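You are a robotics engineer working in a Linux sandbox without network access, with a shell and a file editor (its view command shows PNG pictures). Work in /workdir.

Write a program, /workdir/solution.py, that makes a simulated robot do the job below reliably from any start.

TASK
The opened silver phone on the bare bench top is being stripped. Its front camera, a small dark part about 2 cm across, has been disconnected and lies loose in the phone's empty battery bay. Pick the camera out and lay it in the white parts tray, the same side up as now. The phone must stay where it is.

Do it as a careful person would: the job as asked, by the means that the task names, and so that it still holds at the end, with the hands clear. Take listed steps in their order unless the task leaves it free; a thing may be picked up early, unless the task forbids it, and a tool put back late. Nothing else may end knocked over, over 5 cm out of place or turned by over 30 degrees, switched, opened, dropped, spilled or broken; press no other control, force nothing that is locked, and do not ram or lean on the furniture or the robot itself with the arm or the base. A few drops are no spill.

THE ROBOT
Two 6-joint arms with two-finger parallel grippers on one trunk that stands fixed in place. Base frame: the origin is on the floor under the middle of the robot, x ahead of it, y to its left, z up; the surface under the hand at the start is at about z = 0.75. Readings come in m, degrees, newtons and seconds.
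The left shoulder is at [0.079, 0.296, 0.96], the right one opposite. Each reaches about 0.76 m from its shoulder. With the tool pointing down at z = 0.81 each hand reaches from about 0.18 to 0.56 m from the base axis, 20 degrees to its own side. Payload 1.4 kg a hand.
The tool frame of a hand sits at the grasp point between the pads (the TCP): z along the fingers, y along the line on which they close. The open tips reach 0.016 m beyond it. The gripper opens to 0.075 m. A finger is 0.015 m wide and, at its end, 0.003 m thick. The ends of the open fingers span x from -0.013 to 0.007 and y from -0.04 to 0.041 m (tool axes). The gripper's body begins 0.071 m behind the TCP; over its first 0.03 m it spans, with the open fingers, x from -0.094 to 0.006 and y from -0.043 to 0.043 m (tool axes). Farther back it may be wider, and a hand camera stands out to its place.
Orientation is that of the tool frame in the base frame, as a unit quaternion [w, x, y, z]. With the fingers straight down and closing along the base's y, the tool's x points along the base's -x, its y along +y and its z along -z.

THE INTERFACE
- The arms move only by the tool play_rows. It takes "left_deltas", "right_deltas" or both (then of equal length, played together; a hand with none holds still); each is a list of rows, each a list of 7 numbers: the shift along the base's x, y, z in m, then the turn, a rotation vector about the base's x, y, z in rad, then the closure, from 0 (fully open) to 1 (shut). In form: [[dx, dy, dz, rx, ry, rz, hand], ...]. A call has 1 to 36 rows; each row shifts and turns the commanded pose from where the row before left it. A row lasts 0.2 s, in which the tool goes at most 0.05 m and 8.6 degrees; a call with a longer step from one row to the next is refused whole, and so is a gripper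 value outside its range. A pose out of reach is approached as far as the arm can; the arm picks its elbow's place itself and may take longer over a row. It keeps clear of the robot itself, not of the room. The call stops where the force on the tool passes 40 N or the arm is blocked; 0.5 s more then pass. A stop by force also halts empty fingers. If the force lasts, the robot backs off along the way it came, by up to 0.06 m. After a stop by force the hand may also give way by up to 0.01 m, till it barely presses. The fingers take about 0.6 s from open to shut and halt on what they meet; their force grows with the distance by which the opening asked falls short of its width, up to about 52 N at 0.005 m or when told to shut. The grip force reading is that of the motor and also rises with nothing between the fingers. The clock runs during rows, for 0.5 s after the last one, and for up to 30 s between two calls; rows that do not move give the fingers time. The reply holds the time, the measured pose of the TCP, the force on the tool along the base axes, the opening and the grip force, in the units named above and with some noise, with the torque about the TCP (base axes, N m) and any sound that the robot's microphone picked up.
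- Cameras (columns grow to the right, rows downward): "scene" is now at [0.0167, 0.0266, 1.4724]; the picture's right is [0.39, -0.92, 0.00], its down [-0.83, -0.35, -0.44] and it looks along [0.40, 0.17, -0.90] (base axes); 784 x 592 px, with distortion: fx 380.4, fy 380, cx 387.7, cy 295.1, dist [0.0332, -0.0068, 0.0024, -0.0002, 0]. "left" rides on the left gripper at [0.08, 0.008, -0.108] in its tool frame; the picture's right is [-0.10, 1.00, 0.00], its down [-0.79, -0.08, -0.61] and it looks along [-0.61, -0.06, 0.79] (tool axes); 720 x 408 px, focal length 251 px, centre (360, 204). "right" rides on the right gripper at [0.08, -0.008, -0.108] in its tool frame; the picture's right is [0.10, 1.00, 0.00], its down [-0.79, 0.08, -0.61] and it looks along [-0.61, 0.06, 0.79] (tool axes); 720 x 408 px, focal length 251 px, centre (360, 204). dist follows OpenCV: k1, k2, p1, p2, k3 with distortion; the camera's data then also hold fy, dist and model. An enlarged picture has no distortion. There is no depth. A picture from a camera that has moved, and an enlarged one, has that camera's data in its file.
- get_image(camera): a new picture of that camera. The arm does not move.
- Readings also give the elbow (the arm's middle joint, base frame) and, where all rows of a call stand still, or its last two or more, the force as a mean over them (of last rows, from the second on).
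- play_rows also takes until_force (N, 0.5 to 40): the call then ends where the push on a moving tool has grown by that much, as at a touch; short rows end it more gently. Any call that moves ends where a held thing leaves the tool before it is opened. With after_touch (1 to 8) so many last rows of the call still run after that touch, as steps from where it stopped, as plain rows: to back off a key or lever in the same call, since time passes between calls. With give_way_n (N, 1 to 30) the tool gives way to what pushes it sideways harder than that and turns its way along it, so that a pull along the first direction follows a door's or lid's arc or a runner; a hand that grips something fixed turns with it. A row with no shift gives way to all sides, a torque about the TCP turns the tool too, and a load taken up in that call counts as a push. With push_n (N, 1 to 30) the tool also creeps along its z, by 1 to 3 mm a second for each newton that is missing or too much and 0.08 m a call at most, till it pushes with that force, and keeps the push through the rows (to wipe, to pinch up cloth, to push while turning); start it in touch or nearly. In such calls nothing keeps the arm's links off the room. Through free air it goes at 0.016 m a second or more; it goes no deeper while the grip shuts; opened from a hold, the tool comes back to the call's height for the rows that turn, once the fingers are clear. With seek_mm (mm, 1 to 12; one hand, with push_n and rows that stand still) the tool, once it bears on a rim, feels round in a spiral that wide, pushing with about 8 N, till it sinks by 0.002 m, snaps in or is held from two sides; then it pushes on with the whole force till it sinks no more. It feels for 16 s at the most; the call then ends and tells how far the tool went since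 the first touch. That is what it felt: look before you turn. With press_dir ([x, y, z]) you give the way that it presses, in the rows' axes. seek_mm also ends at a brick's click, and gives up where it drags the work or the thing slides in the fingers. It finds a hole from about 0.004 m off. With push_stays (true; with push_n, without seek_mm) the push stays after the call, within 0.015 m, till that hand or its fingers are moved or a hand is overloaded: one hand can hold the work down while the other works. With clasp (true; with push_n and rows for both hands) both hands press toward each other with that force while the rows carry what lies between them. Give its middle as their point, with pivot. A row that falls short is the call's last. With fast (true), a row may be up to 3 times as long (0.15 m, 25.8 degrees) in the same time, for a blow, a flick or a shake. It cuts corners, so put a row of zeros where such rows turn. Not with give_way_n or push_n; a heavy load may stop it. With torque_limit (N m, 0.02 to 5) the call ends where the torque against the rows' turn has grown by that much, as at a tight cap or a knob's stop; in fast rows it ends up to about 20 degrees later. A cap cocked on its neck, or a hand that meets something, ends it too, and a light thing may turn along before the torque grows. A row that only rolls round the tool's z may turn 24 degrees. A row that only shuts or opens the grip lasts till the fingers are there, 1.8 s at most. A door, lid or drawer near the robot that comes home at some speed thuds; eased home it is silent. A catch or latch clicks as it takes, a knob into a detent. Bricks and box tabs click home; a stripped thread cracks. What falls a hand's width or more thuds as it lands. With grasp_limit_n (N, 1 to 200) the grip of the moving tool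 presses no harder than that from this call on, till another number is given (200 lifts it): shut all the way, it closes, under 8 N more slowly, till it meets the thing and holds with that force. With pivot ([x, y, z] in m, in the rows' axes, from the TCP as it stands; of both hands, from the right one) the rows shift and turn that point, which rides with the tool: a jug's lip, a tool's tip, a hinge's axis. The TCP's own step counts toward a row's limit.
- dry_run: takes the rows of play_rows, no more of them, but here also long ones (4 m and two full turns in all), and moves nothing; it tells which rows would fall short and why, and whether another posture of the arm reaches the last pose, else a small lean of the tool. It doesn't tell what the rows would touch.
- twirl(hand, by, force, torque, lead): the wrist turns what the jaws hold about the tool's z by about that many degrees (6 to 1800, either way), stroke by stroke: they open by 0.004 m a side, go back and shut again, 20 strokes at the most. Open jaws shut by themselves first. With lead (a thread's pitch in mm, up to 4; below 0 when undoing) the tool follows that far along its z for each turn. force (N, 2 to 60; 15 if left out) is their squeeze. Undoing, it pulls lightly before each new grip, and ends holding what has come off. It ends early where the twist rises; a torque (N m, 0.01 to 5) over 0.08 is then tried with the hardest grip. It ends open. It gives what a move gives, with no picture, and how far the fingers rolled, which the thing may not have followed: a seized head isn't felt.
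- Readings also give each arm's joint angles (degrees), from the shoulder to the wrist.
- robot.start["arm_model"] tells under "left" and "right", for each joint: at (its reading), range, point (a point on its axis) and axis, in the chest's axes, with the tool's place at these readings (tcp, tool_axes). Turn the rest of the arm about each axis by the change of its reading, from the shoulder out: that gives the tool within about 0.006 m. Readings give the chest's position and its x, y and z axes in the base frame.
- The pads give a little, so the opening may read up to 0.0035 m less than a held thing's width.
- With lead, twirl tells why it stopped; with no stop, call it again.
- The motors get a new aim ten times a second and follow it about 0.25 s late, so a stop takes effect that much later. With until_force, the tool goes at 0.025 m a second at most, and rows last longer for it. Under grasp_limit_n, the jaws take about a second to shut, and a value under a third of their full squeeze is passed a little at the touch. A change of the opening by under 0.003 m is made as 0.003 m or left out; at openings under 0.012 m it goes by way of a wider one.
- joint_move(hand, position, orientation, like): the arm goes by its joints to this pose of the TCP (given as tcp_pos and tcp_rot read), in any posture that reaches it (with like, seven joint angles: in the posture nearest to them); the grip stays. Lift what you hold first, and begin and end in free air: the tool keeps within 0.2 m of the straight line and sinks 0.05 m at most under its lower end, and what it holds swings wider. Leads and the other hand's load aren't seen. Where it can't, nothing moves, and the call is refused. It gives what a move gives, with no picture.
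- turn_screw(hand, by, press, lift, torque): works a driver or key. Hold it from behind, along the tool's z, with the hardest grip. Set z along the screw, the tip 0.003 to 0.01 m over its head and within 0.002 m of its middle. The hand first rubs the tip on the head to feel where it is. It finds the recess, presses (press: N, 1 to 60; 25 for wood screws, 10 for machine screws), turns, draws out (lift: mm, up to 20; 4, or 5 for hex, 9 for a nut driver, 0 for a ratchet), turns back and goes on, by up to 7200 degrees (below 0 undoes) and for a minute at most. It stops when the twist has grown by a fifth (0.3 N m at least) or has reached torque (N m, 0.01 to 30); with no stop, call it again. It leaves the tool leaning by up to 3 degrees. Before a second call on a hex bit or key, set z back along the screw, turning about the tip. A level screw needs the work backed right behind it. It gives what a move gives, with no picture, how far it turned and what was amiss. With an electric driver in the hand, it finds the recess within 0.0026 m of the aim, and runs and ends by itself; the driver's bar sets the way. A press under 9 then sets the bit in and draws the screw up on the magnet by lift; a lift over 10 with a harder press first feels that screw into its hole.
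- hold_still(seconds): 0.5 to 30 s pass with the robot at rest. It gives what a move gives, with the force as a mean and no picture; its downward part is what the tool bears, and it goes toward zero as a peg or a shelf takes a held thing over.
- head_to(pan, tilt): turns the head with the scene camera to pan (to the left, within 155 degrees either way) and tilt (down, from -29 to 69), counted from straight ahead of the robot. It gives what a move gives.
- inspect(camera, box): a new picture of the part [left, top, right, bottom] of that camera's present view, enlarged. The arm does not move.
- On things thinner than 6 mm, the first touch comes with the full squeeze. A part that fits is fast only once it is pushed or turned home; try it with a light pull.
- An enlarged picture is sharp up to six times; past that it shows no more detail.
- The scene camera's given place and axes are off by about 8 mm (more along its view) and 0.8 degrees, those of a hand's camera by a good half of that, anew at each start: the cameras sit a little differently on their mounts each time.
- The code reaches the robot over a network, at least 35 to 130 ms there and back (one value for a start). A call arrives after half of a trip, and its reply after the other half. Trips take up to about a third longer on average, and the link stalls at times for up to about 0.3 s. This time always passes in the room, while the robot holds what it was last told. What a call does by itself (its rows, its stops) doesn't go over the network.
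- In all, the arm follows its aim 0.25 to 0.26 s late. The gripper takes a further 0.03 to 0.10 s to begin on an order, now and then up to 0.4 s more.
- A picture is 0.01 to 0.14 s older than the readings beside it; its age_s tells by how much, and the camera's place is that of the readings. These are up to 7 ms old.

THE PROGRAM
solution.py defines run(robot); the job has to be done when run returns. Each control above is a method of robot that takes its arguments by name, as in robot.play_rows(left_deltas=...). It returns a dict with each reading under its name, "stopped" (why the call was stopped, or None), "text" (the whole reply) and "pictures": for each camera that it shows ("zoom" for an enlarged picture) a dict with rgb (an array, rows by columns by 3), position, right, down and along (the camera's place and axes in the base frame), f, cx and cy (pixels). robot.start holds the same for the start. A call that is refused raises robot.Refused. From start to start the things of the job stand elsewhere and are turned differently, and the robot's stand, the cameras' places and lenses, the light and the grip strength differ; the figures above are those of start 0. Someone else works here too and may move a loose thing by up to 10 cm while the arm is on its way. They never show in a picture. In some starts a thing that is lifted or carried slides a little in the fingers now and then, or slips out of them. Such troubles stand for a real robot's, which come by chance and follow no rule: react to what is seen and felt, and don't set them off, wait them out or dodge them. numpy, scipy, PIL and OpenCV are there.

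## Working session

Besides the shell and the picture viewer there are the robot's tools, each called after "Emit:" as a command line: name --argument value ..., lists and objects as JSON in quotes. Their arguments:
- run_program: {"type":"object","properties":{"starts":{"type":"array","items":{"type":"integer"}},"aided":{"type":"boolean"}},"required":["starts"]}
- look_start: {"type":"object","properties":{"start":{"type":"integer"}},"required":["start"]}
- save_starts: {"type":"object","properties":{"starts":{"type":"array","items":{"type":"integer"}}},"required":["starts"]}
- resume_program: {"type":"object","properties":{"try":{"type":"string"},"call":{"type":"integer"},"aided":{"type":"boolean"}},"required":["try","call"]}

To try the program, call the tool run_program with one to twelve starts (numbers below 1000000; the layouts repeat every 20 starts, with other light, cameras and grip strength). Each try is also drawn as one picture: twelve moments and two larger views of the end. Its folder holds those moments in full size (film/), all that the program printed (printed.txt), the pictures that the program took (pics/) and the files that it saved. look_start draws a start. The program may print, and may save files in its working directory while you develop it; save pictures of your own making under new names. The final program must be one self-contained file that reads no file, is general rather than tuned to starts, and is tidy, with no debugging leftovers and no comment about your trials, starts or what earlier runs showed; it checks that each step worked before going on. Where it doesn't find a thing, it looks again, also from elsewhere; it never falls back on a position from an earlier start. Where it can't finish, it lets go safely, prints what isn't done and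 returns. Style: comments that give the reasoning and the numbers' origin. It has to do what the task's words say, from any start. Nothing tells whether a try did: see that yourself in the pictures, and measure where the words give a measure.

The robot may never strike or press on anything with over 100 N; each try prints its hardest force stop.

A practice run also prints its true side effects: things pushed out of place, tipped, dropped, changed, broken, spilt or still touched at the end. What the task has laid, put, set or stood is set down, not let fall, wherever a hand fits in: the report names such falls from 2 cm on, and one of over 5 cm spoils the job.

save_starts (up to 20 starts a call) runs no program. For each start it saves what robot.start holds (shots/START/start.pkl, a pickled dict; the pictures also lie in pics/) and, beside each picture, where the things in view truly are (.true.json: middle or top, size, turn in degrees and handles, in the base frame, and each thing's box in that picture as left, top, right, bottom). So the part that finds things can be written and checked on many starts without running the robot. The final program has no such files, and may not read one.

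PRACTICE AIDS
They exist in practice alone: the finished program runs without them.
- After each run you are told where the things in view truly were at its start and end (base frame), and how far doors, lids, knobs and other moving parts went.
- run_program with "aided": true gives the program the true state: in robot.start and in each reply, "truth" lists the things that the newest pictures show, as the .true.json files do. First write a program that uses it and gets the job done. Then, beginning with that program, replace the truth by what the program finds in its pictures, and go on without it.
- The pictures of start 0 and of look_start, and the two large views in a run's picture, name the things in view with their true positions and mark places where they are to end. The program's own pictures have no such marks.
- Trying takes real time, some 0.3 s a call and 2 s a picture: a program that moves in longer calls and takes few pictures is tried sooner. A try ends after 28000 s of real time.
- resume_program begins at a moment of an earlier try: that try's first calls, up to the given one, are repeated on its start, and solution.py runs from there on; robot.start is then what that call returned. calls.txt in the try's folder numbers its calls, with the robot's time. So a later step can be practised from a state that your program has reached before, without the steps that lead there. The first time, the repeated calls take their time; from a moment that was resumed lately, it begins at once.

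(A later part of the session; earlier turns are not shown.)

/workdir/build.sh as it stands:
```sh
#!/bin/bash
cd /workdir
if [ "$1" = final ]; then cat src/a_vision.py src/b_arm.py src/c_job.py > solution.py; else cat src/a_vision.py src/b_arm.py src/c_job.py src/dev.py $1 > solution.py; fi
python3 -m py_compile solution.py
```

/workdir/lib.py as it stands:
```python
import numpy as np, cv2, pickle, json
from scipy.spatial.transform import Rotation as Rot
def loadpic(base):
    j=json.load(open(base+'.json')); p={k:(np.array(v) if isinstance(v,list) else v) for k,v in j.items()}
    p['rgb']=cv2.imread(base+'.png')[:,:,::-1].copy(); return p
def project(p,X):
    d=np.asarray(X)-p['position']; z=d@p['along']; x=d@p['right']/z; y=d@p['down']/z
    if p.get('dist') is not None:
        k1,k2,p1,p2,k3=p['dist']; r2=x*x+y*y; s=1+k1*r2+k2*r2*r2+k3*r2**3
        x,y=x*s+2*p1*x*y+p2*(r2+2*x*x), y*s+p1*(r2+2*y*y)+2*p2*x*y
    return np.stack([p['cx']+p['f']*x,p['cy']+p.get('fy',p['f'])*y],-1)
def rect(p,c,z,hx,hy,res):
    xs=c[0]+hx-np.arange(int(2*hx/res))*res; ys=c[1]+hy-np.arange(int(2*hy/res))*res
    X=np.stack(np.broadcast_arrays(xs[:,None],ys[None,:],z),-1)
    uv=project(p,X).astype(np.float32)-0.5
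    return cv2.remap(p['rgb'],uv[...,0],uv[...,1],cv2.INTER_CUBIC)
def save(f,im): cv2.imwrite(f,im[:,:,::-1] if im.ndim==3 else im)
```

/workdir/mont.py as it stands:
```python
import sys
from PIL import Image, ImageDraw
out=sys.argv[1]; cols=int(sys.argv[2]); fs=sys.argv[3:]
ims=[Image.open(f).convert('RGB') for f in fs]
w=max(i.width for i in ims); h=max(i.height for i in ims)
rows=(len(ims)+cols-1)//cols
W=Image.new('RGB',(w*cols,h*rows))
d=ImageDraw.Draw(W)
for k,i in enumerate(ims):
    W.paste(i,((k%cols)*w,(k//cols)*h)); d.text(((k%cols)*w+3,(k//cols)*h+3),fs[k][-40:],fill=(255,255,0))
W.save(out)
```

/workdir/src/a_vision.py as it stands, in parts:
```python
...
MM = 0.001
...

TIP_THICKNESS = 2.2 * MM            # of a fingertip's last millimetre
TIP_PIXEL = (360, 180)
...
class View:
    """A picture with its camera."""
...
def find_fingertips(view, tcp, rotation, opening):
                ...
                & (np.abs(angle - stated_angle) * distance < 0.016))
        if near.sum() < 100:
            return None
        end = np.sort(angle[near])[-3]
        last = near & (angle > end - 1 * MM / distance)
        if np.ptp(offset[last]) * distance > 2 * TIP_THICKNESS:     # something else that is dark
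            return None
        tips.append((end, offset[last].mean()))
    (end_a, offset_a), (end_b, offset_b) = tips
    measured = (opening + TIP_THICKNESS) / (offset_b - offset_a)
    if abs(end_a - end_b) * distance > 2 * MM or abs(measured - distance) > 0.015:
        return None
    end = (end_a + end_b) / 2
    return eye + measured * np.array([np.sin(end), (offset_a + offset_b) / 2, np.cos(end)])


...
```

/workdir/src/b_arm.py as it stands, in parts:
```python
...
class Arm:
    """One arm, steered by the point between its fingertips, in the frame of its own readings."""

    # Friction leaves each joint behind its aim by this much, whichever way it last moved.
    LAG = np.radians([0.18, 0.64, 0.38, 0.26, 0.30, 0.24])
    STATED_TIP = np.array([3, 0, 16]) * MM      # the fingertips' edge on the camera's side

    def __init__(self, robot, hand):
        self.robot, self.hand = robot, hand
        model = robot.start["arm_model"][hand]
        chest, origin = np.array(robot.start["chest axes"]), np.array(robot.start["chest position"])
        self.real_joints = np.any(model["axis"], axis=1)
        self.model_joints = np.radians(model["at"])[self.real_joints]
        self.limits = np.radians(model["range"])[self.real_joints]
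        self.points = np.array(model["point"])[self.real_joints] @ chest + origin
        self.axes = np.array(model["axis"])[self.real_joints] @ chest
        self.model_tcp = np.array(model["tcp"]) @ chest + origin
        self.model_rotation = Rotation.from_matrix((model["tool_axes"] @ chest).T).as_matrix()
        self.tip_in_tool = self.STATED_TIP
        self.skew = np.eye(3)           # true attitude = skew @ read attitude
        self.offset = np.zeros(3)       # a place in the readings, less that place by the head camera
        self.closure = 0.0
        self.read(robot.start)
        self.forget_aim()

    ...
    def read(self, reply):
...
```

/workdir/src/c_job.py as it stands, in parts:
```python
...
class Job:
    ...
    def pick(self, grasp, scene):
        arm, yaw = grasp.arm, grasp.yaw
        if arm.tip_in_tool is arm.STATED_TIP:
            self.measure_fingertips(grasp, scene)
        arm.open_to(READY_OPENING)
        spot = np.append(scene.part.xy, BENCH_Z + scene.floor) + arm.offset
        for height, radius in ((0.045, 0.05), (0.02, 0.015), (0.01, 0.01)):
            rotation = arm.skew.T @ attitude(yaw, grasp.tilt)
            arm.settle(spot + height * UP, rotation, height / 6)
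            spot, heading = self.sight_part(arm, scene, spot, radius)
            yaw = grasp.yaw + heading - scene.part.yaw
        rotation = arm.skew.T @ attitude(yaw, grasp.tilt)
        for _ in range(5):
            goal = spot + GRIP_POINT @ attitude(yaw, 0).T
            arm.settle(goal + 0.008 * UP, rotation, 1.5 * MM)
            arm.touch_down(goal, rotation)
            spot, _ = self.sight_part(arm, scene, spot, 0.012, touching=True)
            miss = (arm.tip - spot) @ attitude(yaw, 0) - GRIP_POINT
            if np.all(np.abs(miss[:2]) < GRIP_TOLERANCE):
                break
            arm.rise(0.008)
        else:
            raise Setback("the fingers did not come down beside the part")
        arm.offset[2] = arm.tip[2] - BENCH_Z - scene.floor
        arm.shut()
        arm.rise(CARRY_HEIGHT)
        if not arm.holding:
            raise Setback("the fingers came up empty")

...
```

```bash
cd /workdir; cat runs/007_start21/dev.txt; cat runs/007_start20/dev.txt | head -30; ls runs/007_start21/pics runs/007_start20/pics
```

```text
   move l [200.0, 340.0, 930.0] err [0.2, 2.9, -0.2] R[0.7, -0.5, 0.1] open 74.9 F [3.2, 0.2, 2.3] t 3.2
   move r [200.0, -340.0, 930.0] err [3.1, -3.0, 1.3] R[-0.7, -0.8, -0.5] open 74.9 F [4.6, 1.0, 2.0] t 5.2
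== clear_hands None
  #4 get_image scene camera [426.0, 99.0, 753.0] -90  phone [430.0, 90.0, 753.0] -90 s tray [337.0, -108.0, 757.0] -27
   find_phone Found([436.0, 96.0] 0 0.84)
   find_tray Found([342.0, -104.0] 63 0.94)
  #5 inspect scene camera [426.0, 99.0, 753.0] -90  phone [430.0, 90.0, 753.0] -90 s tray [337.0, -108.0, 757.0] -27
   match_part Found([431.4, 109.2] 0 0.81)
== choose_grasp Grasp(left 0 6)
open_to tip [199.9, 342.9, 929.7] open 74.9 grip 0.1
   move l [314.8, 99.2, 900.0] err [-0.8, -0.1, -3.1] R[0.0, 1.0, 0.0] open 74.9 F [-5.7, 4.7, -1.2] t 10.8
  #8 inspect left camera [426.0, 99.0, 753.0] -90  phone [430.0, 90.0, 753.0] -90 s tray [337.0, -108.0, 757.0] -27
   find_fingertips [10.6, -2.1, 10.4]
== measure_fingertips None
open_to tip [306.5, 96.2, 901.8] open 19.0 grip 0.0
   move l [431.4, 109.2, 796.0] err [-3.3, -2.7, 1.7] R[-0.0, -0.3, 0.1] open 19.0 F [-6.2, 2.2, 0.7] t 14.7
  #11 inspect left camera [426.0, 99.0, 753.0] -90  phone [430.0, 90.0, 753.0] -90 s tray [337.0, -108.0, 757.0] -27
   locate_camera (R[1.3, -0.9, -1.5], [348.8, 124.6, 904.9])
   match_part Found([427.2, 99.5] 2 0.85)
sight_part tip-spot [0.8, 7.0, 44.2] yaw 2 offset [-4.0, -9.9, 2.5]
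   move l [427.2, 99.5, 773.5] err [-0.4, 0.6, -1.1] R[-0.0, 0.1, -0.2] open 19.0 F [-0.5, 0.1, 1.8] t 16.5
  #13 inspect left camera [426.0, 99.0, 753.0] -90  phone [430.0, 90.0, 753.0] -90 s tray [337.0, -108.0, 757.0] -27
   locate_camera (R[1.7, -0.6, -1.5], [350.3, 115.7, 881.9])
   match_part Found([426.8, 98.8] 2 0.82)
sight_part tip-spot [0.1, 1.3, 19.0] yaw 2 offset [-4.4, -10.5, 2.4]
   move l [426.8, 98.8, 763.4] err [0.5, 0.4, -0.4] R[-0.1, 0.1, -0.1] open 19.0 F [-1.1, -0.2, 1.0] t 17.9
  #15 inspect left camera [426.0, 99.0, 753.0] -90  phone [430.0, 90.0, 753.0] -90 s tray [337.0, -108.0, 757.0] -27
   locate_camera (R[2.0, -0.4, -1.5], [350.7, 115.5, 872.2])
   match_part Found([426.8, 98.8] 2 0.77)
sight_part tip-spot [0.5, 0.4, 9.8] yaw 2 offset [-4.5, -10.6, 2.2]
   move l [426.3, 98.7, 761.2] err [-1.0, -0.1, -1.4] R[0.0, 0.1, 0.0] open 19.0 F [8.2, -3.1, -3.0] t 19.3
   move l [426.3, 98.7, 761.2] err [0.3, 0.4, 0.6] R[-0.1, 0.2, 0.1] open 19.0 F [5.0, -3.2, -2.2] t 20.1
   move l [426.3, 98.7, 750.2] err [1.4, -1.6, 6.3] R[-0.3, -0.1, -0.0] open 19.0 F [-2.0, 0.6, 4.3] t 21.3
   move l [426.3, 98.7, 747.2] err [1.1, -2.1, 9.1] R[-0.3, -0.1, -0.1] open 19.0 F [2.2, -0.6, 5.6] t 22.5
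   move l [427.3, 96.6, 756.3] err [-0.2, -0.3, 0.3] R[0.1, -0.1, 0.1] open 19.0 F [0.8, 1.1, 2.9] t 23.3
touch_down tip [427.2, 96.3, 756.6] open 19.0 grip 0.1
  #21 inspect left camera [426.0, 99.0, 753.0] -90  phone [430.0, 90.0, 753.0] -90 s tray [337.0, -108.0, 757.0] -27
   match_part Found([423.6, 96.6] 0 0.80)
sight_part tip-spot [3.6, -0.3, 0.0] yaw 0 offset [-4.5, -10.6, 2.2]
   move l [427.2, 96.3, 764.6] err [-1.6, -1.6, -2.9] R[0.5, 0.5, -0.2] open 19.0 F [0.4, 0.0, -2.7] t 24.9
rise tip [425.6, 94.8, 761.7] open 19.0 grip 0.1
   move l [423.1, 96.6, 764.6] err [3.3, -1.9, 1.7] R[-0.4, -0.6, 0.1] open 19.0 F [5.7, -2.5, -1.4] t 25.7
   move l [423.1, 96.6, 764.6] err [-1.7, 0.3, 0.7] R[0.0, 0.2, 0.3] open 19.0 F [5.4, -1.8, -2.0] t 26.5
   move l [423.1, 96.6, 764.6] err [0.8, -0.0, -0.3] R[-0.2, -0.2, 0.0] open 19.0 F [-4.2, 2.0, 0.9] t 27.3
   move l [423.1, 96.6, 753.6] err [-0.7, 1.1, 3.2] R[0.0, 0.1, 0.1] open 19.0 F [-5.9, 2.2, 2.7] t 28.4
   move l [423.1, 96.6, 750.6] err [-0.6, 1.2, 6.1] R[0.0, 0.1, 0.1] open 19.0 F [-3.3, 1.7, 3.1] t 29.5
   move l [422.5, 97.8, 756.8] err [0.1, 0.1, 0.5] R[0.0, -0.0, -0.1] open 19.0 F [1.0, -1.3, 0.6] t 30.2
touch_down tip [422.6, 97.9, 757.3] open 19.0 grip 0.6
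  #29 inspect left camera [426.0, 99.0, 753.0] -90  phone [430.0, 90.0, 753.0] -90 s tray [337.0, -108.0, 757.0] -27
   match_part Found([424.0, 98.8] 0 0.75)
sight_part tip-spot [-1.4, -0.9, 0.0] yaw 0 offset [-4.5, -10.6, 2.2]
shut tip [422.8, 97.9, 757.7] open 9.5 grip 17.0
   move l [422.8, 97.9, 792.7] err [0.0, 1.5, -1.0] R[0.1, 0.3, -0.0] open 9.5 F [-0.5, 0.1, -2.0] t 33.8
rise tip [422.8, 99.4, 791.6] open 9.5 grip 17.4
== pick None
   move l [334.7, -110.5, 794.3] err [0.8, 1.9, 3.6] R[-0.2, -0.1, -0.0] open 9.5 F [-9.2, 12.9, 0.2] t 37.4
   move l [334.7, -110.5, 771.3] err [-0.0, 1.3, 0.7] R[-0.1, 0.1, 0.1] open 9.5 F [-8.0, 12.9, 1.2] t 38.5
   move l [334.7, -110.5, 756.3] err [-0.6, 1.0, 7.6] R[0.5, -0.1, -0.0] open 9.5 F [2.1, -1.3, 5.4] t 39.8
   move l [334.7, -110.5, 753.3] err [-0.2, 0.9, 10.5] R[0.6, 0.1, -0.0] open 9.5 F [0.3, 0.6, 5.7] t 41.0
   move l [334.4, -109.6, 763.8] err [-0.3, -0.2, 0.5] R[0.5, 0.3, 0.4] open 9.5 F [-5.3, 7.7, 1.7] t 41.8
touch_down tip [334.1, -109.7, 764.3] open 9.5 grip 17.0
open_to tip [334.3, -109.8, 764.9] open 19.4 grip 0.1
   move l [334.3, -109.8, 799.9] err [0.5, -1.2, 0.5] R[-0.2, -0.0, 0.4] open 19.4 F [5.2, -6.1, -2.1] t 45.1
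rise tip [334.8, -111.0, 800.4] open 19.4 grip 0.1
== place None
   move l [200.0, 340.0, 930.0] err [3.3, 1.5, 4.6] R[0.9, -0.3, -0.2] open 19.4 F [-0.8, -1.4, -2.7] t 48.5
== clear_hands None
  #40 get_image scene camera [342.0, -109.0, 756.0] -146  phone [430.0, 90.0, 753.0] -90 s tray [337.0, -108.0, 757.0] -27
   find_phone Found([434.0, 96.0] 0 0.83)
   find_tray Found([342.0, -104.0] 63 0.94)
  #41 inspect scene camera [342.0, -109.0, 756.0] -146  phone [430.0, 90.0, 753.0] -90 s tray [337.0, -108.0, 757.0] -27
   match_part Found([367.2, 70.6] 184 0.41)
  #42 inspect scene camera [342.0, -109.0, 756.0] -146  phone [430.0, 90.0, 753.0] -90 s tray [337.0, -108.0, 757.0] -27
   match_part Found([348.5, -106.2] 304 0.84)
cpu 8
   move l [200.0, 340.0, 930.0] err [-1.2, 0.4, -0.0] R[0.3, -0.3, 0.3] open 74.9 F [3.4, 0.1, 1.1] t 3.0
   move r [200.0, -340.0, 930.0] err [-0.3, -2.7, -0.1] R[-0.9, -0.1, 0.0] open 74.9 F [2.1, 0.5, 3.3] t 5.4
== clear_hands None
  #4 get_image scene camera [476.0, 149.0, 753.0] -90  phone [480.0, 140.0, 753.0] -90 s tray [422.0, -36.0, 757.0] -24
   find_phone Found([486.0, 138.0] 0 0.81)
   find_tray Found([426.0, -38.0] 66 0.91)
  #5 inspect scene camera [476.0, 149.0, 753.0] -90  phone [480.0, 140.0, 753.0] -90 s tray [422.0, -36.0, 757.0] -24
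   match_part Found([482.8, 150.0] 0 0.84)
== choose_grasp Grasp(left 0 6)
open_to tip [198.3, 340.9, 930.0] open 74.9 grip 0.0
   move l [366.3, 140.0, 900.0] err [-2.1, -0.1, -0.7] R[0.3, 0.7, -0.1] open 74.9 F [-6.7, 3.9, -2.3] t 10.7
  #8 inspect left camera [476.0, 149.0, 753.0] -90  phone [480.0, 140.0, 753.0] -90 s tray [422.0, -36.0, 757.0] -24
   find_fingertips None
   move l [389.6, 180.0, 870.0] err [0.7, 0.8, -1.0] R[0.1, -0.3, 0.0] open 74.9 F [-0.4, 0.0, 2.4] t 11.8
  #10 inspect left camera [476.0, 149.0, 753.0] -90  phone [480.0, 140.0, 753.0] -90 s tray [422.0, -36.0, 757.0] -24
   find_fingertips None
   move l [343.0, 110.0, 930.0] err [-1.1, -1.8, -0.8] R[-0.3, 0.2, -0.2] open 74.9 F [-1.3, 1.7, -3.9] t 13.0
  #12 inspect left camera [476.0, 149.0, 753.0] -90  phone [480.0, 140.0, 753.0] -90 s tray [422.0, -36.0, 757.0] -24
   find_fingertips None
!! measure_fingertips Setback('the fingertips do not show clearly')
!! pick Setback('the fingertips do not show clearly')
   move l [200.0, 340.0, 930.0] err [0.9, 1.5, 1.8] R[0.1, -0.5, 0.1] open 74.9 F [3.6, -0.5, 1.8] t 15.2
== clear_hands None
  #14 get_image scene camera [476.0, 149.0, 753.0] -90  phone [480.0, 140.0, 753.0] -90 s tray [422.0, -36.0, 757.0] -24
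   find_phone Found([486.0, 138.0] 0 0.81)
   find_tray Found([426.0, -38.0] 66 0.92)
  #15 inspect scene camera [476.0, 149.0, 753.0] -90  phone [480.0, 140.0, 753.0] -90 s tray [422.0, -36.0, 757.0] -24
   match_part Found([482.8, 150.0] 0 0.84)
== choose_grasp Grasp(left 0 6)
open_to tip [200.7, 341.6, 931.7] open 74.9 grip 0.1
runs/007_start20/pics:
000_left.json
000_left.png
000_right.json
000_right.png
000_scene.json
000_scene.png
005_scene.json
005_scene.png
006_zoom.json
006_zoom.png
010_zoom.json
010_zoom.png
012_zoom.json
012_zoom.png
014_zoom.json
014_zoom.png
016_scene.json
016_scene.png
017_zoom.json
017_zoom.png
021_zoom.json
021_zoom.png
023_zoom.json
023_zoom.png
025_zoom.json
025_zoom.png

runs/007_start21/pics:
000_left.json
000_left.png
000_right.json
000_right.png
000_scene.json
000_scene.png
005_scene.json
005_scene.png
006_zoom.json
006_zoom.png
010_zoom.json
010_zoom.png
013_zoom.json
013_zoom.png
016_zoom.json
016_zoom.png
018_zoom.json
018_zoom.png
025_zoom.json
025_zoom.png
034_zoom.json
034_zoom.png
048_scene.json
048_scene.png
049_zoom.json
049_zoom.png
050_zoom.json
050_zoom.png
```

```bash
cd /workdir; python3 mont.py pics/m.png 2 runs/007_start20/pics/010_zoom.png runs/007_start21/pics/{010,013,018,025,034}_zoom.png
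```

```text
(no output)
```

View /workdir/pics/m.png

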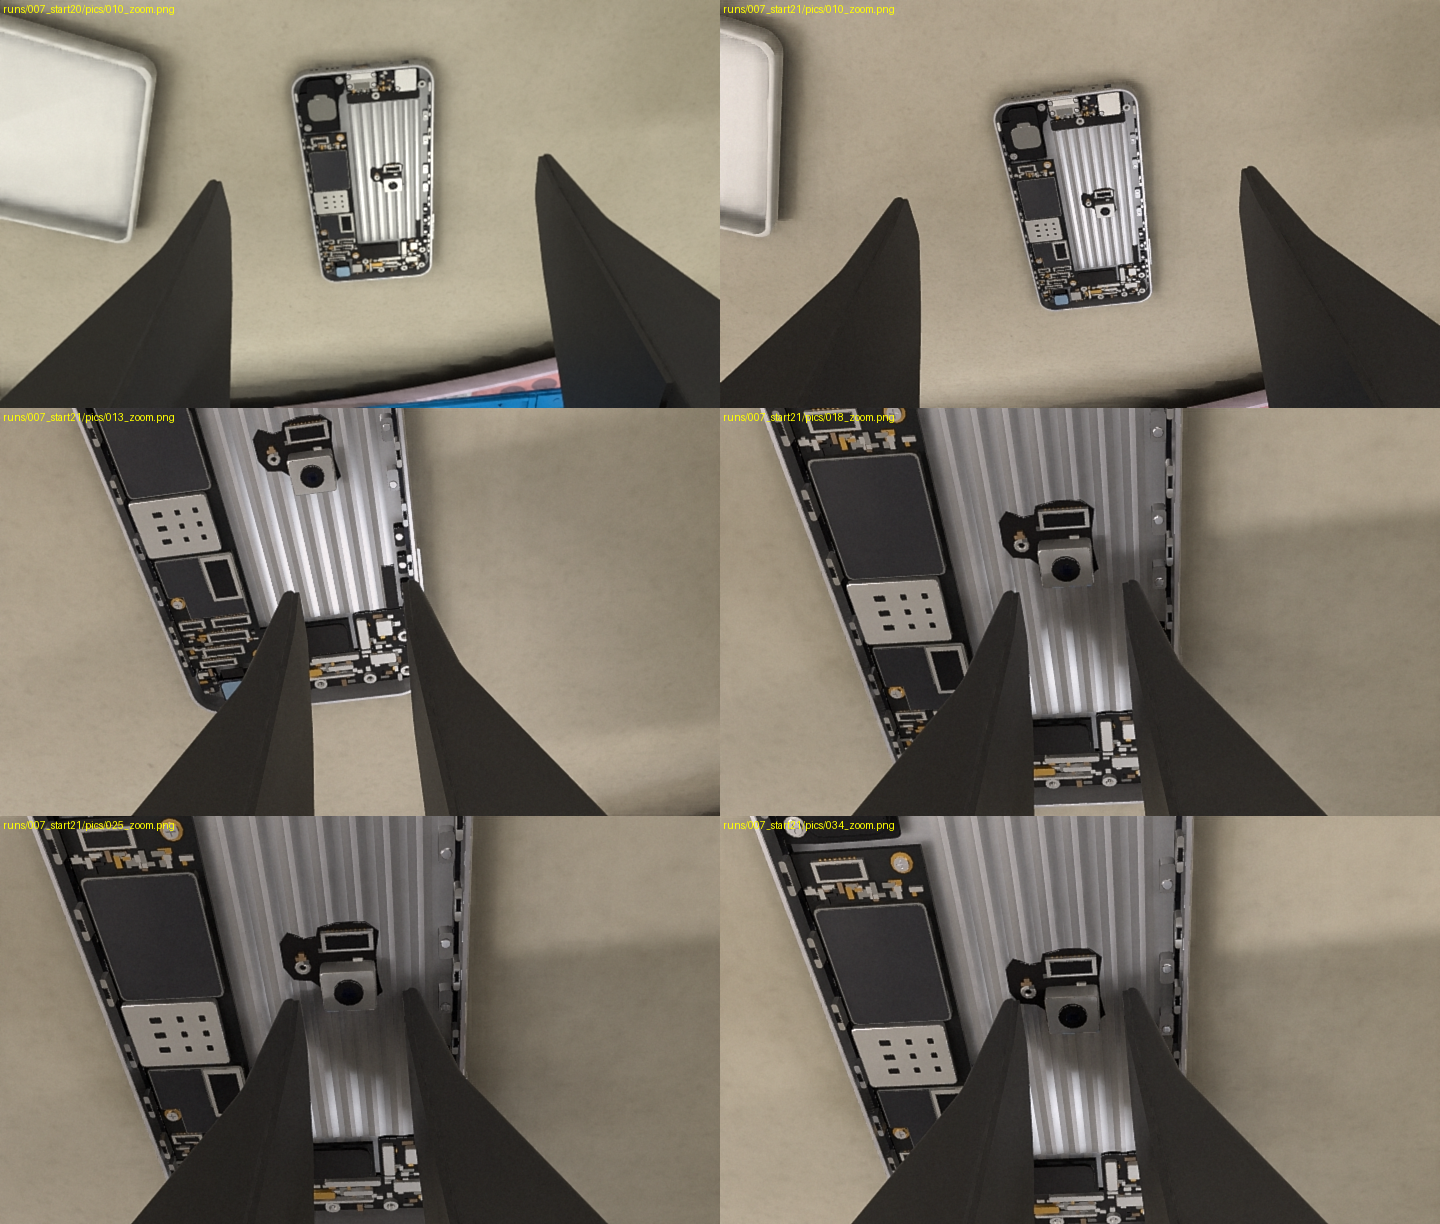

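```bash
cd /workdir; cat > t5.py <<'EOF'
import sys,numpy as np,cv2
sys.path.insert(0,'src')
from a_vision import *
from lib import loadpic
np.set_printoptions(precision=1,suppress=True,linewidth=220)
eye=np.array([0.0803,0.0075,-0.1083]); ax=np.array([[-0.10, 1.00, 0.00],[-0.79, -0.08, -0.61],[-0.61, -0.06, 0.79]]); ax=Rotation.from_matrix(ax).as_matrix()
for f in ('007_start20/pics/010','007_start20/pics/012','007_start20/pics/014','007_start21/pics/010'):
    view=View(loadpic('runs/'+f+'_zoom')); rotation=view.axes.T@ax; opening=0.0749
    grey = cv2.GaussianBlur(cv2.cvtColor(view.rgb, cv2.COLOR_RGB2GRAY), (0, 0), 1.0)
    level = (np.percentile(grey, 5) + np.percentile(grey, 60)) / 2
    rows, columns = np.nonzero(grey < level)
    rays = view.rays(np.column_stack([columns, rows]) + 0.5) @ rotation
    angle = np.arctan2(rays[:, 0], rays[:, 2])
    offset = rays[:, 1] / np.hypot(rays[:, 0], rays[:, 2])
    stated = np.array([3, 0, 16]) * MM - eye
    distance, stated_angle = np.hypot(stated[0], stated[2]), np.arctan2(stated[0], stated[2])
    for side in (-1, 1):
        near = ((np.abs(offset * distance - stated[1] - side * opening / 2) < 0.014) & (np.abs(angle - stated_angle) * distance < 0.016))
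        end = np.sort(angle[near])[-3]
        last = near & (angle > end - 1 * MM / distance)
        print(f,side,near.sum(),'end %.1f ptp %.1f off %.1f'%((end-stated_angle)*distance*1e3,np.ptp(offset[last])*distance*1e3,(offset[last].mean()*distance-stated[1])*1e3),rows[last].mean(),columns[last].mean())
EOF
python3 t5.py
```

```text
007_start20/pics/010 -1 6424 end 15.9 ptp 3.0 off -47.6 152.45901639344262 152.0327868852459
007_start20/pics/010 1 4185 end 7.0 ptp 3.2 off 43.0 156.64814814814815 545.4629629629629
007_start20/pics/012 -1 9706 end 16.0 ptp 12.3 off -29.6 145.38695652173914 227.47391304347826
007_start20/pics/012 1 4184 end 7.0 ptp 3.2 off 43.0 156.47272727272727 545.3818181818182
007_start20/pics/014 -1 6166 end 15.9 ptp 2.7 off -27.7 144.76923076923077 235.8653846153846
007_start20/pics/014 1 4526 end 15.8 ptp 0.5 off 29.6 121.85714285714286 483.92857142857144
007_start21/pics/010 -1 3648 end 4.6 ptp 3.4 off -42.7 199.46 179.26
007_start21/pics/010 1 4270 end 4.6 ptp 3.2 off 39.2 168.64814814814815 529.2037037037037
```

```bash
cd /workdir; python3 - <<'EOF'
s=open('/workdir/src/a_vision.py').read()
a=s.index('    level = (np.percentile(grey, 5)'); b=s.index('    (end_a, offset_a)')
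s=s[:a]+'''    level = 0.6 * np.percentile(grey, 5) + 0.4 * np.percentile(grey, 60)
    patches = cv2.connectedComponents((grey < level).astype(np.uint8))[1]
    rows, columns = np.nonzero(patches)
    patch = patches[rows, columns]
    rays = view.rays(np.column_stack([columns, rows]) + 0.5) @ rotation
    # Angle in the tool's xz plane (it grows toward the tips), and sideways offset per distance.
    angle = np.arctan2(rays[:, 0], rays[:, 2])
    offset = rays[:, 1] / np.hypot(rays[:, 0], rays[:, 2])
    eye = (view.position - tcp) @ rotation
    stated = STATED_TIP - eye
    distance, stated_angle = np.hypot(stated[0], stated[2]), np.arctan2(stated[0], stated[2])
    tips = []
    for side in (-1, 1):
        near = ((np.abs(offset * distance - stated[1] - side * opening / 2) < 0.018)
                & (np.abs(angle - stated_angle) * distance < 0.018))
        if near.sum() < 100:
            return None
        near &= patch == np.bincount(patch[near]).argmax()      # the finger, not a shadow beside it
        end = np.sort(angle[near])[-3]
        last = near & (angle > end - 1 * MM / distance)
        if np.ptp(offset[last]) * distance > 2 * TIP_THICKNESS:
            return None
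        tips.append((end, offset[last].mean()))
'''+s[b:]
s=s.replace("TIP_THICKNESS = 2.2 * MM            # of a fingertip's last millimetre","TIP_THICKNESS = 3 * MM\nSTATED_TIP = np.array([7, 0, 16]) * MM")
open('/workdir/src/a_vision.py','w').write(s)
s=open('/workdir/src/b_arm.py').read()
s=s.replace("    STATED_TIP = np.array([3, 0, 16]) * MM      # the fingertips' edge on the camera's side\n","").replace("self.STATED_TIP","STATED_TIP")
open('/workdir/src/b_arm.py','w').write(s)
s=open('/workdir/src/c_job.py').read()
s=s.replace("arm.STATED_TIP","STATED_TIP")
open('/workdir/src/c_job.py','w').write(s)
EOF
./build.sh
```

```text
(no output)
```

Emit:
run_program --starts '[20,22,23,26,28,34,37,39]' --aided true

```text
start 20: the program ran to its end; ended at 43 s after 36 calls; force stops 0; side effects: none; picture: runs/008_start20/film.png
truly, at the start (base frame, m): front camera middle [0.476, 0.149, 0.753], turned -90.0 degrees; white parts tray top [0.422, -0.036, 0.753], turned -24.0 degrees; opened phone middle [0.48, 0.14, 0.753], turned -90.0 degrees; speaker module middle [0.43, 0.12, 0.753], turned -90.0 degrees; logic board middle [0.49, 0.132, 0.753], turned -90.0 degrees; parts tray middle [0.422, -0.036, 0.757], turned -24.0 degrees; rear camera middle [0.541, 0.12, 0.753], turned -90.0 degrees; speaker module middle [0.699, 0.306, 0.8], turned -85.0 degrees; fan dial middle [0.566, 0.581, 0.951], turned to 0.0 degrees (shut 0.0, open 120.0); table fan middle [0.601, 0.574, 0.935], turned -90.0 degrees; opened phone middle [0.747, 0.33, 0.8], turned -85.0 degrees; fan rotor middle [0.597, 0.509, 1.156], turned to -0.2 degrees (shut 0.0, open 360.0); logic board middle [0.757, 0.322, 0.799], turned -85.0 degrees; opened phone middle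 [0.759, 0.327, 0.793], turned -82.0 degrees; mobile phone middle [0.76, 0.324, 0.786], turned -88.0 degrees; logic board middle [0.77, 0.321, 0.792], turned -82.0 degrees
truly, at the end (base frame, m): front camera middle [0.416, -0.034, 0.756], turned -133.0 degrees; white parts tray top [0.422, -0.036, 0.753], turned -24.0 degrees; opened phone middle [0.48, 0.14, 0.753], turned -90.0 degrees; speaker module middle [0.43, 0.12, 0.753], turned -90.0 degrees; phone screw middle [0.442, 0.111, 0.753], turned -90.0 degrees; logic board middle [0.49, 0.131, 0.753], turned -90.0 degrees; parts tray middle [0.422, -0.036, 0.757], turned -24.0 degrees; phone screw middle [0.511, 0.112, 0.753], turned -90.0 degrees; fan dial middle [0.566, 0.581, 0.951], turned to 0.0 degrees (shut 0.0, open 120.0); rear camera middle [0.541, 0.12, 0.753], turned -90.0 degrees
truly, parts that move: fan dial turns from 0 (shut) to 120 (open) degrees: 0 at the start, 0 to 0 on the way, 0 at the end; fan rotor turns from 0 (shut) to 360 (open) degrees: -0.2 at the start, -0.2 to -0.2 on the way, -0.2 at the end; tweezer arm turns from 0 (shut) to 3 (open) degrees: 3.2 at the start, 3.2 to 3.2 on the way, 3.2 at the end
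The front camera lies in the parts tray, lens up.

start 22: the program ran to its end; ended at 54 s after 43 calls; force stops 0; side effects: none; picture: runs/008_start22/film.png
truly, at the start (base frame, m): front camera middle [0.476, 0.099, 0.753], turned -90.0 degrees; white parts tray top [0.451, -0.092, 0.753], turned 121.0 degrees; opened phone middle [0.48, 0.09, 0.753], turned -90.0 degrees; speaker module middle [0.43, 0.07, 0.753], turned -90.0 degrees; logic board middle [0.489, 0.082, 0.753], turned -90.0 degrees; parts tray middle [0.451, -0.092, 0.757], turned 121.0 degrees; rear camera middle [0.541, 0.07, 0.753], turned -90.0 degrees
truly, at the end (base frame, m): front camera middle [0.446, -0.089, 0.756], turned -137.0 degrees; white parts tray top [0.451, -0.092, 0.753], turned 121.0 degrees; opened phone middle [0.48, 0.09, 0.753], turned -90.0 degrees; parts tray middle [0.451, -0.092, 0.757], turned 121.0 degrees; speaker module middle [0.43, 0.07, 0.753], turned -90.0 degrees; fan dial middle [0.566, 0.531, 0.951], turned to 0.0 degrees (shut 0.0, open 120.0); logic board middle [0.49, 0.082, 0.753], turned -90.0 degrees
truly, parts that move: fan dial turns from 0 (shut) to 120 (open) degrees: 0 at the start, 0 to 0 on the way, 0 at the end; tweezer arm turns from 0 (shut) to 3 (open) degrees: 3.2 at the start, 3.2 to 3.2 on the way, 3.2 at the end; brass-capped screwdriver swivel turns from 0 (shut) to 360 (open) degrees: -0.2 at the start, -0.2 to -0.2 on the way, -0.2 at the end
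The front camera lies in the parts tray, lens up.

start 23: the program ran to its end; ended at 23 s after 16 calls; force stops 0; side effects: none; picture: runs/008_start23/film.png
truly, at the start (base frame, m): front camera middle [0.526, 0.099, 0.753], turned -90.0 degrees; white parts tray top [0.459, -0.085, 0.753], turned 34.0 degrees; opened phone middle [0.53, 0.09, 0.753], turned -90.0 degrees; parts tray middle [0.459, -0.085, 0.757], turned 34.0 degrees; speaker module middle [0.48, 0.07, 0.753], turned -90.0 degrees; logic board middle [0.54, 0.082, 0.753], turned -90.0 degrees
truly, at the end (base frame, m): front camera middle [0.526, 0.099, 0.753], turned -90.0 degrees; white parts tray top [0.459, -0.085, 0.753], turned 34.0 degrees; opened phone middle [0.53, 0.09, 0.753], turned -90.0 degrees; parts tray middle [0.459, -0.085, 0.757], turned 34.0 degrees; phone screw middle [0.468, 0.079, 0.753], turned -90.0 degrees; speaker module middle [0.48, 0.07, 0.753], turned -90.0 degrees; phone screw middle [0.499, 0.077, 0.753], turned -90.0 degrees; phone screw middle [0.492, 0.062, 0.753], turned -90.0 degrees; fan dial middle [0.616, 0.531, 0.951], turned to 0.0 degrees (shut 0.0, open 120.0)
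truly, parts that move: tweezer arm turns from 0 (shut) to 3 (open) degrees: 3.2 at the start, 3.2 to 3.2 on the way, 3.2 at the end; fan dial turns from 0 (shut) to 120 (open) degrees: 0 at the start, 0 to 0 on the way, 0 at the end
the part is not where it was
the way leaves the left arm's reach
Not done

start 26: the program ran to its end; ended at 92 s after 81 calls; force stops 0; side effects: none; picture: runs/008_start26/film.png
truly, at the start (base frame, m): front camera middle [0.476, 0.049, 0.753], turned -90.0 degrees; white parts tray top [0.447, -0.21, 0.753], turned -165.0 degrees; opened phone middle [0.48, 0.04, 0.753], turned -90.0 degrees; speaker module middle [0.43, 0.02, 0.753], turned -90.0 degrees; logic board middle [0.49, 0.032, 0.753], turned -90.0 degrees; parts tray middle [0.447, -0.21, 0.757], turned -165.0 degrees; opened phone middle [0.747, 0.23, 0.8], turned -85.0 degrees; mobile phone middle [0.76, 0.224, 0.786], turned -88.0 degrees; table fan middle [0.601, 0.474, 0.935], turned -90.0 degrees; fan rotor middle [0.597, 0.409, 1.156], turned to -0.2 degrees (shut 0.0, open 360.0); tilting fan head middle [0.597, 0.439, 1.157], turned to -0.0 degrees (shut 0.0, open 30.0)
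truly, at the end (base frame, m): front camera middle [0.476, 0.048, 0.753], turned -91.0 degrees; white parts tray top [0.447, -0.21, 0.753], turned -165.0 degrees; opened phone middle [0.478, 0.039, 0.753], turned -90.0 degrees; logic board middle [0.488, 0.031, 0.753], turned -90.0 degrees; phone screw middle [0.447, 0.026, 0.753], turned -90.0 degrees; phone screw middle [0.509, 0.012, 0.753], turned -90.0 degrees; phone screw middle [0.44, 0.011, 0.753], turned -90.0 degrees; speaker module middle [0.428, 0.02, 0.753], turned -90.0 degrees; phone screw middle [0.416, 0.028, 0.753], turned -90.0 degrees; rear camera middle [0.539, 0.02, 0.753], turned -90.0 degrees; speaker module middle [0.699, 0.206, 0.8], turned -85.0 degrees; parts tray middle [0.447, -0.21, 0.757], turned -165.0 degrees; opened phone middle [0.747, 0.23, 0.8], turned -85.0 degrees; logic board middle [0.757, 0.222, 0.799], turned -85.0 degrees; opened phone middle [0.759, 0.227, 0.793], turned -82.0 degrees; mobile phone middle [0.76, 0.224, 0.786], turned -88.0 degrees
truly, parts that move: fan rotor turns from 0 (shut) to 360 (open) degrees: -0.2 at the start, -0.2 to -0.2 on the way, -0.2 at the end; tilting fan head turns from 0 (shut) to 30 (open) degrees: -0 at the start, -0 to -0 on the way, -0 at the end; fan dial turns from 0 (shut) to 120 (open) degrees: 0 at the start, 0 to 0 on the way, 0 at the end
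the fingers did not come down beside the part
the fingers came up empty
Not done

start 28: the program ran to its end; ended at 87 s after 75 calls; force stops 0; side effects: none; picture: runs/008_start28/film.png
truly, at the start (base frame, m): front camera middle [0.426, 0.149, 0.753], turned -90.0 degrees; white parts tray top [0.374, -0.109, 0.753], turned -84.0 degrees; opened phone middle [0.43, 0.14, 0.753], turned -90.0 degrees; parts tray middle [0.374, -0.109, 0.757], turned -84.0 degrees; speaker module middle [0.38, 0.12, 0.753], turned -90.0 degrees; logic board middle [0.439, 0.132, 0.753], turned -90.0 degrees; rear camera middle [0.491, 0.12, 0.753], turned -90.0 degrees; speaker module middle [0.649, 0.306, 0.8], turned -85.0 degrees
truly, at the end (base frame, m): front camera middle [0.373, -0.104, 0.756], turned -143.0 degrees; white parts tray top [0.374, -0.109, 0.753], turned -83.0 degrees; opened phone middle [0.43, 0.14, 0.753], turned -90.0 degrees; parts tray middle [0.374, -0.109, 0.757], turned -83.0 degrees; phone screw middle [0.392, 0.112, 0.753], turned -90.0 degrees; speaker module middle [0.38, 0.12, 0.753], turned -90.0 degrees; phone screw middle [0.461, 0.112, 0.753], turned -90.0 degrees; phone screw middle [0.399, 0.127, 0.753], turned -90.0 degrees; logic board middle [0.44, 0.132, 0.753], turned -90.0 degrees; rear camera middle [0.491, 0.12, 0.753], turned -90.0 degrees; tweezer arm middle [0.709, -0.086, 0.792], turned to 3.2 degrees (shut 0.0, open 3.0); repair mat middle [0.75, 0.05, 0.786], turned -88.0 degrees; lap desk middle [0.767, 0.078, 0.766], turned -90.0 degrees
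truly, parts that move: fan rotor turns from 0 (shut) to 360 (open) degrees: -0.2 at the start, -0.2 to -0.2 on the way, -0.2 at the end; tilting fan head turns from 0 (shut) to 30 (open) degrees: -0 at the start, -0 to -0 on the way, -0 at the end; tweezer arm turns from 0 (shut) to 3 (open) degrees: 3.2 at the start, 3.2 to 3.2 on the way, 3.2 at the end; fan dial turns from 0 (shut) to 120 (open) degrees: 0 at the start, 0 to 0 on the way, 0 at the end
the fingers did not come down beside the part
Not done

start 34: the program ran to its end; ended at 70 s after 67 calls; force stops 0; side effects: none; picture: runs/008_start34/film.png
truly, at the start (base frame, m): front camera middle [0.476, 0.099, 0.753], turned -90.0 degrees; white parts tray top [0.36, -0.148, 0.753], turned -173.0 degrees; opened phone middle [0.48, 0.09, 0.753], turned -90.0 degrees; parts tray middle [0.36, -0.148, 0.757], turned -173.0 degrees; fan dial middle [0.566, 0.531, 0.951], turned to 0.0 degrees (shut 0.0, open 120.0); speaker module middle [0.43, 0.07, 0.753], turned -90.0 degrees; logic board middle [0.49, 0.082, 0.753], turned -90.0 degrees; fan rotor middle [0.597, 0.459, 1.156], turned to -0.2 degrees (shut 0.0, open 360.0); tilting fan head middle [0.597, 0.489, 1.157], turned to -0.0 degrees (shut 0.0, open 30.0); table fan middle [0.601, 0.524, 0.935], turned -90.0 degrees
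truly, at the end (base frame, m): front camera middle [0.36, -0.142, 0.756], turned -145.0 degrees; white parts tray top [0.361, -0.151, 0.753], turned -173.0 degrees; opened phone middle [0.48, 0.09, 0.753], turned -90.0 degrees; parts tray middle [0.361, -0.151, 0.757], turned -173.0 degrees; speaker module middle [0.43, 0.07, 0.753], turned -90.0 degrees; fan dial middle [0.566, 0.531, 0.951], turned to 0.0 degrees (shut 0.0, open 120.0); logic board middle [0.49, 0.082, 0.753], turned -90.0 degrees
truly, parts that move: fan dial turns from 0 (shut) to 120 (open) degrees: 0 at the start, 0 to 0 on the way, 0 at the end; fan rotor turns from 0 (shut) to 360 (open) degrees: -0.2 at the start, -0.2 to -0.2 on the way, -0.2 at the end; tilting fan head turns from 0 (shut) to 30 (open) degrees: -0 at the start, -0 to -0 on the way, -0 at the end; tweezer arm turns from 0 (shut) to 3 (open) degrees: 3.2 at the start, 3.2 to 3.2 on the way, 3.2 at the end
The front camera lies in the parts tray, lens up.

start 37: the program ran to its end; ended at 56 s after 47 calls; force stops 0; side effects: none; picture: runs/008_start37/film.png
truly, at the start (base frame, m): front camera middle [0.426, 0.049, 0.753], turned -90.0 degrees; white parts tray top [0.383, -0.212, 0.753], turned -156.0 degrees; opened phone middle [0.43, 0.04, 0.753], turned -90.0 degrees; fan dial middle [0.516, 0.481, 0.951], turned to 0.0 degrees (shut 0.0, open 120.0); parts tray middle [0.383, -0.212, 0.757], turned -156.0 degrees; table fan middle [0.551, 0.474, 0.935], turned -90.0 degrees; speaker module middle [0.38, 0.02, 0.753], turned -90.0 degrees; logic board middle [0.44, 0.032, 0.753], turned -90.0 degrees; tilting fan head middle [0.547, 0.439, 1.157], turned to -0.0 degrees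 (shut 0.0, open 30.0); rear camera middle [0.491, 0.02, 0.753], turned -90.0 degrees; warming plate dial middle [0.538, 0.78, 0.78], turned to 0.0 degrees (shut 0.0, open 120.0); fan rotor middle [0.547, 0.409, 1.156], turned to -0.2 degrees (shut 0.0, open 360.0); mobile phone middle [0.62, 0.642, 0.754], turned -88.0 degrees; warming plate middle [0.615, 0.8, 0.789], turned -90.0 degrees; right bench drawer middle [0.43, 0.87, 0.64], slid to 0.0 (shut 0.0, open 0.33)
truly, at the end (base frame, m): front camera middle [0.387, -0.224, 0.756], turned -76.0 degrees; white parts tray top [0.383, -0.212, 0.753], turned -156.0 degrees; opened phone middle [0.43, 0.04, 0.753], turned -90.0 degrees; parts tray middle [0.383, -0.212, 0.757], turned -156.0 degrees; fan dial middle [0.516, 0.481, 0.951], turned to 0.0 degrees (shut 0.0, open 120.0); table fan middle [0.551, 0.474, 0.935], turned -90.0 degrees; fan rotor middle [0.547, 0.409, 1.156], turned to -0.2 degrees (shut 0.0, open 360.0); speaker module middle [0.38, 0.021, 0.753], turned -90.0 degrees; tilting fan head middle [0.547, 0.439, 1.157], turned to -0.0 degrees (shut 0.0, open 30.0); logic board middle [0.44, 0.032, 0.753], turned -90.0 degrees
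truly, parts that move: fan dial turns from 0 (shut) to 120 (open) degrees: 0 at the start, 0 to 0 on the way, 0 at the end; tilting fan head turns from 0 (shut) to 30 (open) degrees: -0 at the start, -0 to -0 on the way, -0 at the end; warming plate dial turns from 0 (shut) to 120 (open) degrees: 0 at the start, 0 to 0 on the way, 0 at the end; fan rotor turns from 0 (shut) to 360 (open) degrees: -0.2 at the start, -0.2 to -0.2 on the way, -0.2 at the end; right bench drawer slides from 0 (shut) to 330 (open) mm: 0 at the start, 0 to 0 on the way, 0 at the end; tweezer arm turns from 0 (shut) to 3 (open) degrees: 3.2 at the start, 3.2 to 3.2 on the way, 3.2 at the end
The front camera lies in the parts tray, lens up.

start 39: the program ran to its end; ended at 51 s after 42 calls; force stops 0; side effects: none; picture: runs/008_start39/film.png
truly, at the start (base frame, m): front camera middle [0.426, 0.149, 0.753], turned -90.0 degrees; white parts tray top [0.442, -0.127, 0.753], turned -105.0 degrees; opened phone middle [0.43, 0.14, 0.753], turned -90.0 degrees; parts tray middle [0.442, -0.127, 0.757], turned -105.0 degrees; speaker module middle [0.38, 0.12, 0.753], turned -90.0 degrees; logic board middle [0.44, 0.132, 0.753], turned -90.0 degrees; rear camera middle [0.491, 0.12, 0.753], turned -90.0 degrees; speaker module middle [0.649, 0.306, 0.8], turned -85.0 degrees; tweezer arm middle [0.709, -0.086, 0.792], turned to 3.2 degrees (shut 0.0, open 3.0)
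truly, at the end (base frame, m): front camera middle [0.443, -0.125, 0.756], turned -139.0 degrees; white parts tray top [0.442, -0.128, 0.753], turned -105.0 degrees; opened phone middle [0.43, 0.14, 0.753], turned -90.0 degrees; speaker module middle [0.38, 0.12, 0.753], turned -90.0 degrees; logic board middle [0.44, 0.132, 0.753], turned -90.0 degrees; parts tray middle [0.442, -0.128, 0.757], turned -105.0 degrees; fan dial middle [0.516, 0.581, 0.951], turned to 0.0 degrees (shut 0.0, open 120.0); table fan middle [0.551, 0.574, 0.935], turned -90.0 degrees; fan rotor middle [0.547, 0.509, 1.156], turned to -0.2 degrees (shut 0.0, open 360.0)
truly, parts that move: tweezer arm turns from 0 (shut) to 3 (open) degrees: 3.2 at the start, 3.2 to 3.2 on the way, 3.2 at the end; fan rotor turns from 0 (shut) to 360 (open) degrees: -0.2 at the start, -0.2 to -0.2 on the way, -0.2 at the end; tilting fan head turns from 0 (shut) to 30 (open) degrees: -0 at the start, -0 to -0 on the way, -0 at the end; fan dial turns from 0 (shut) to 120 (open) degrees: 0 at the start, 0 to 0 on the way, 0 at the end
The front camera lies in the parts tray, lens up.
```

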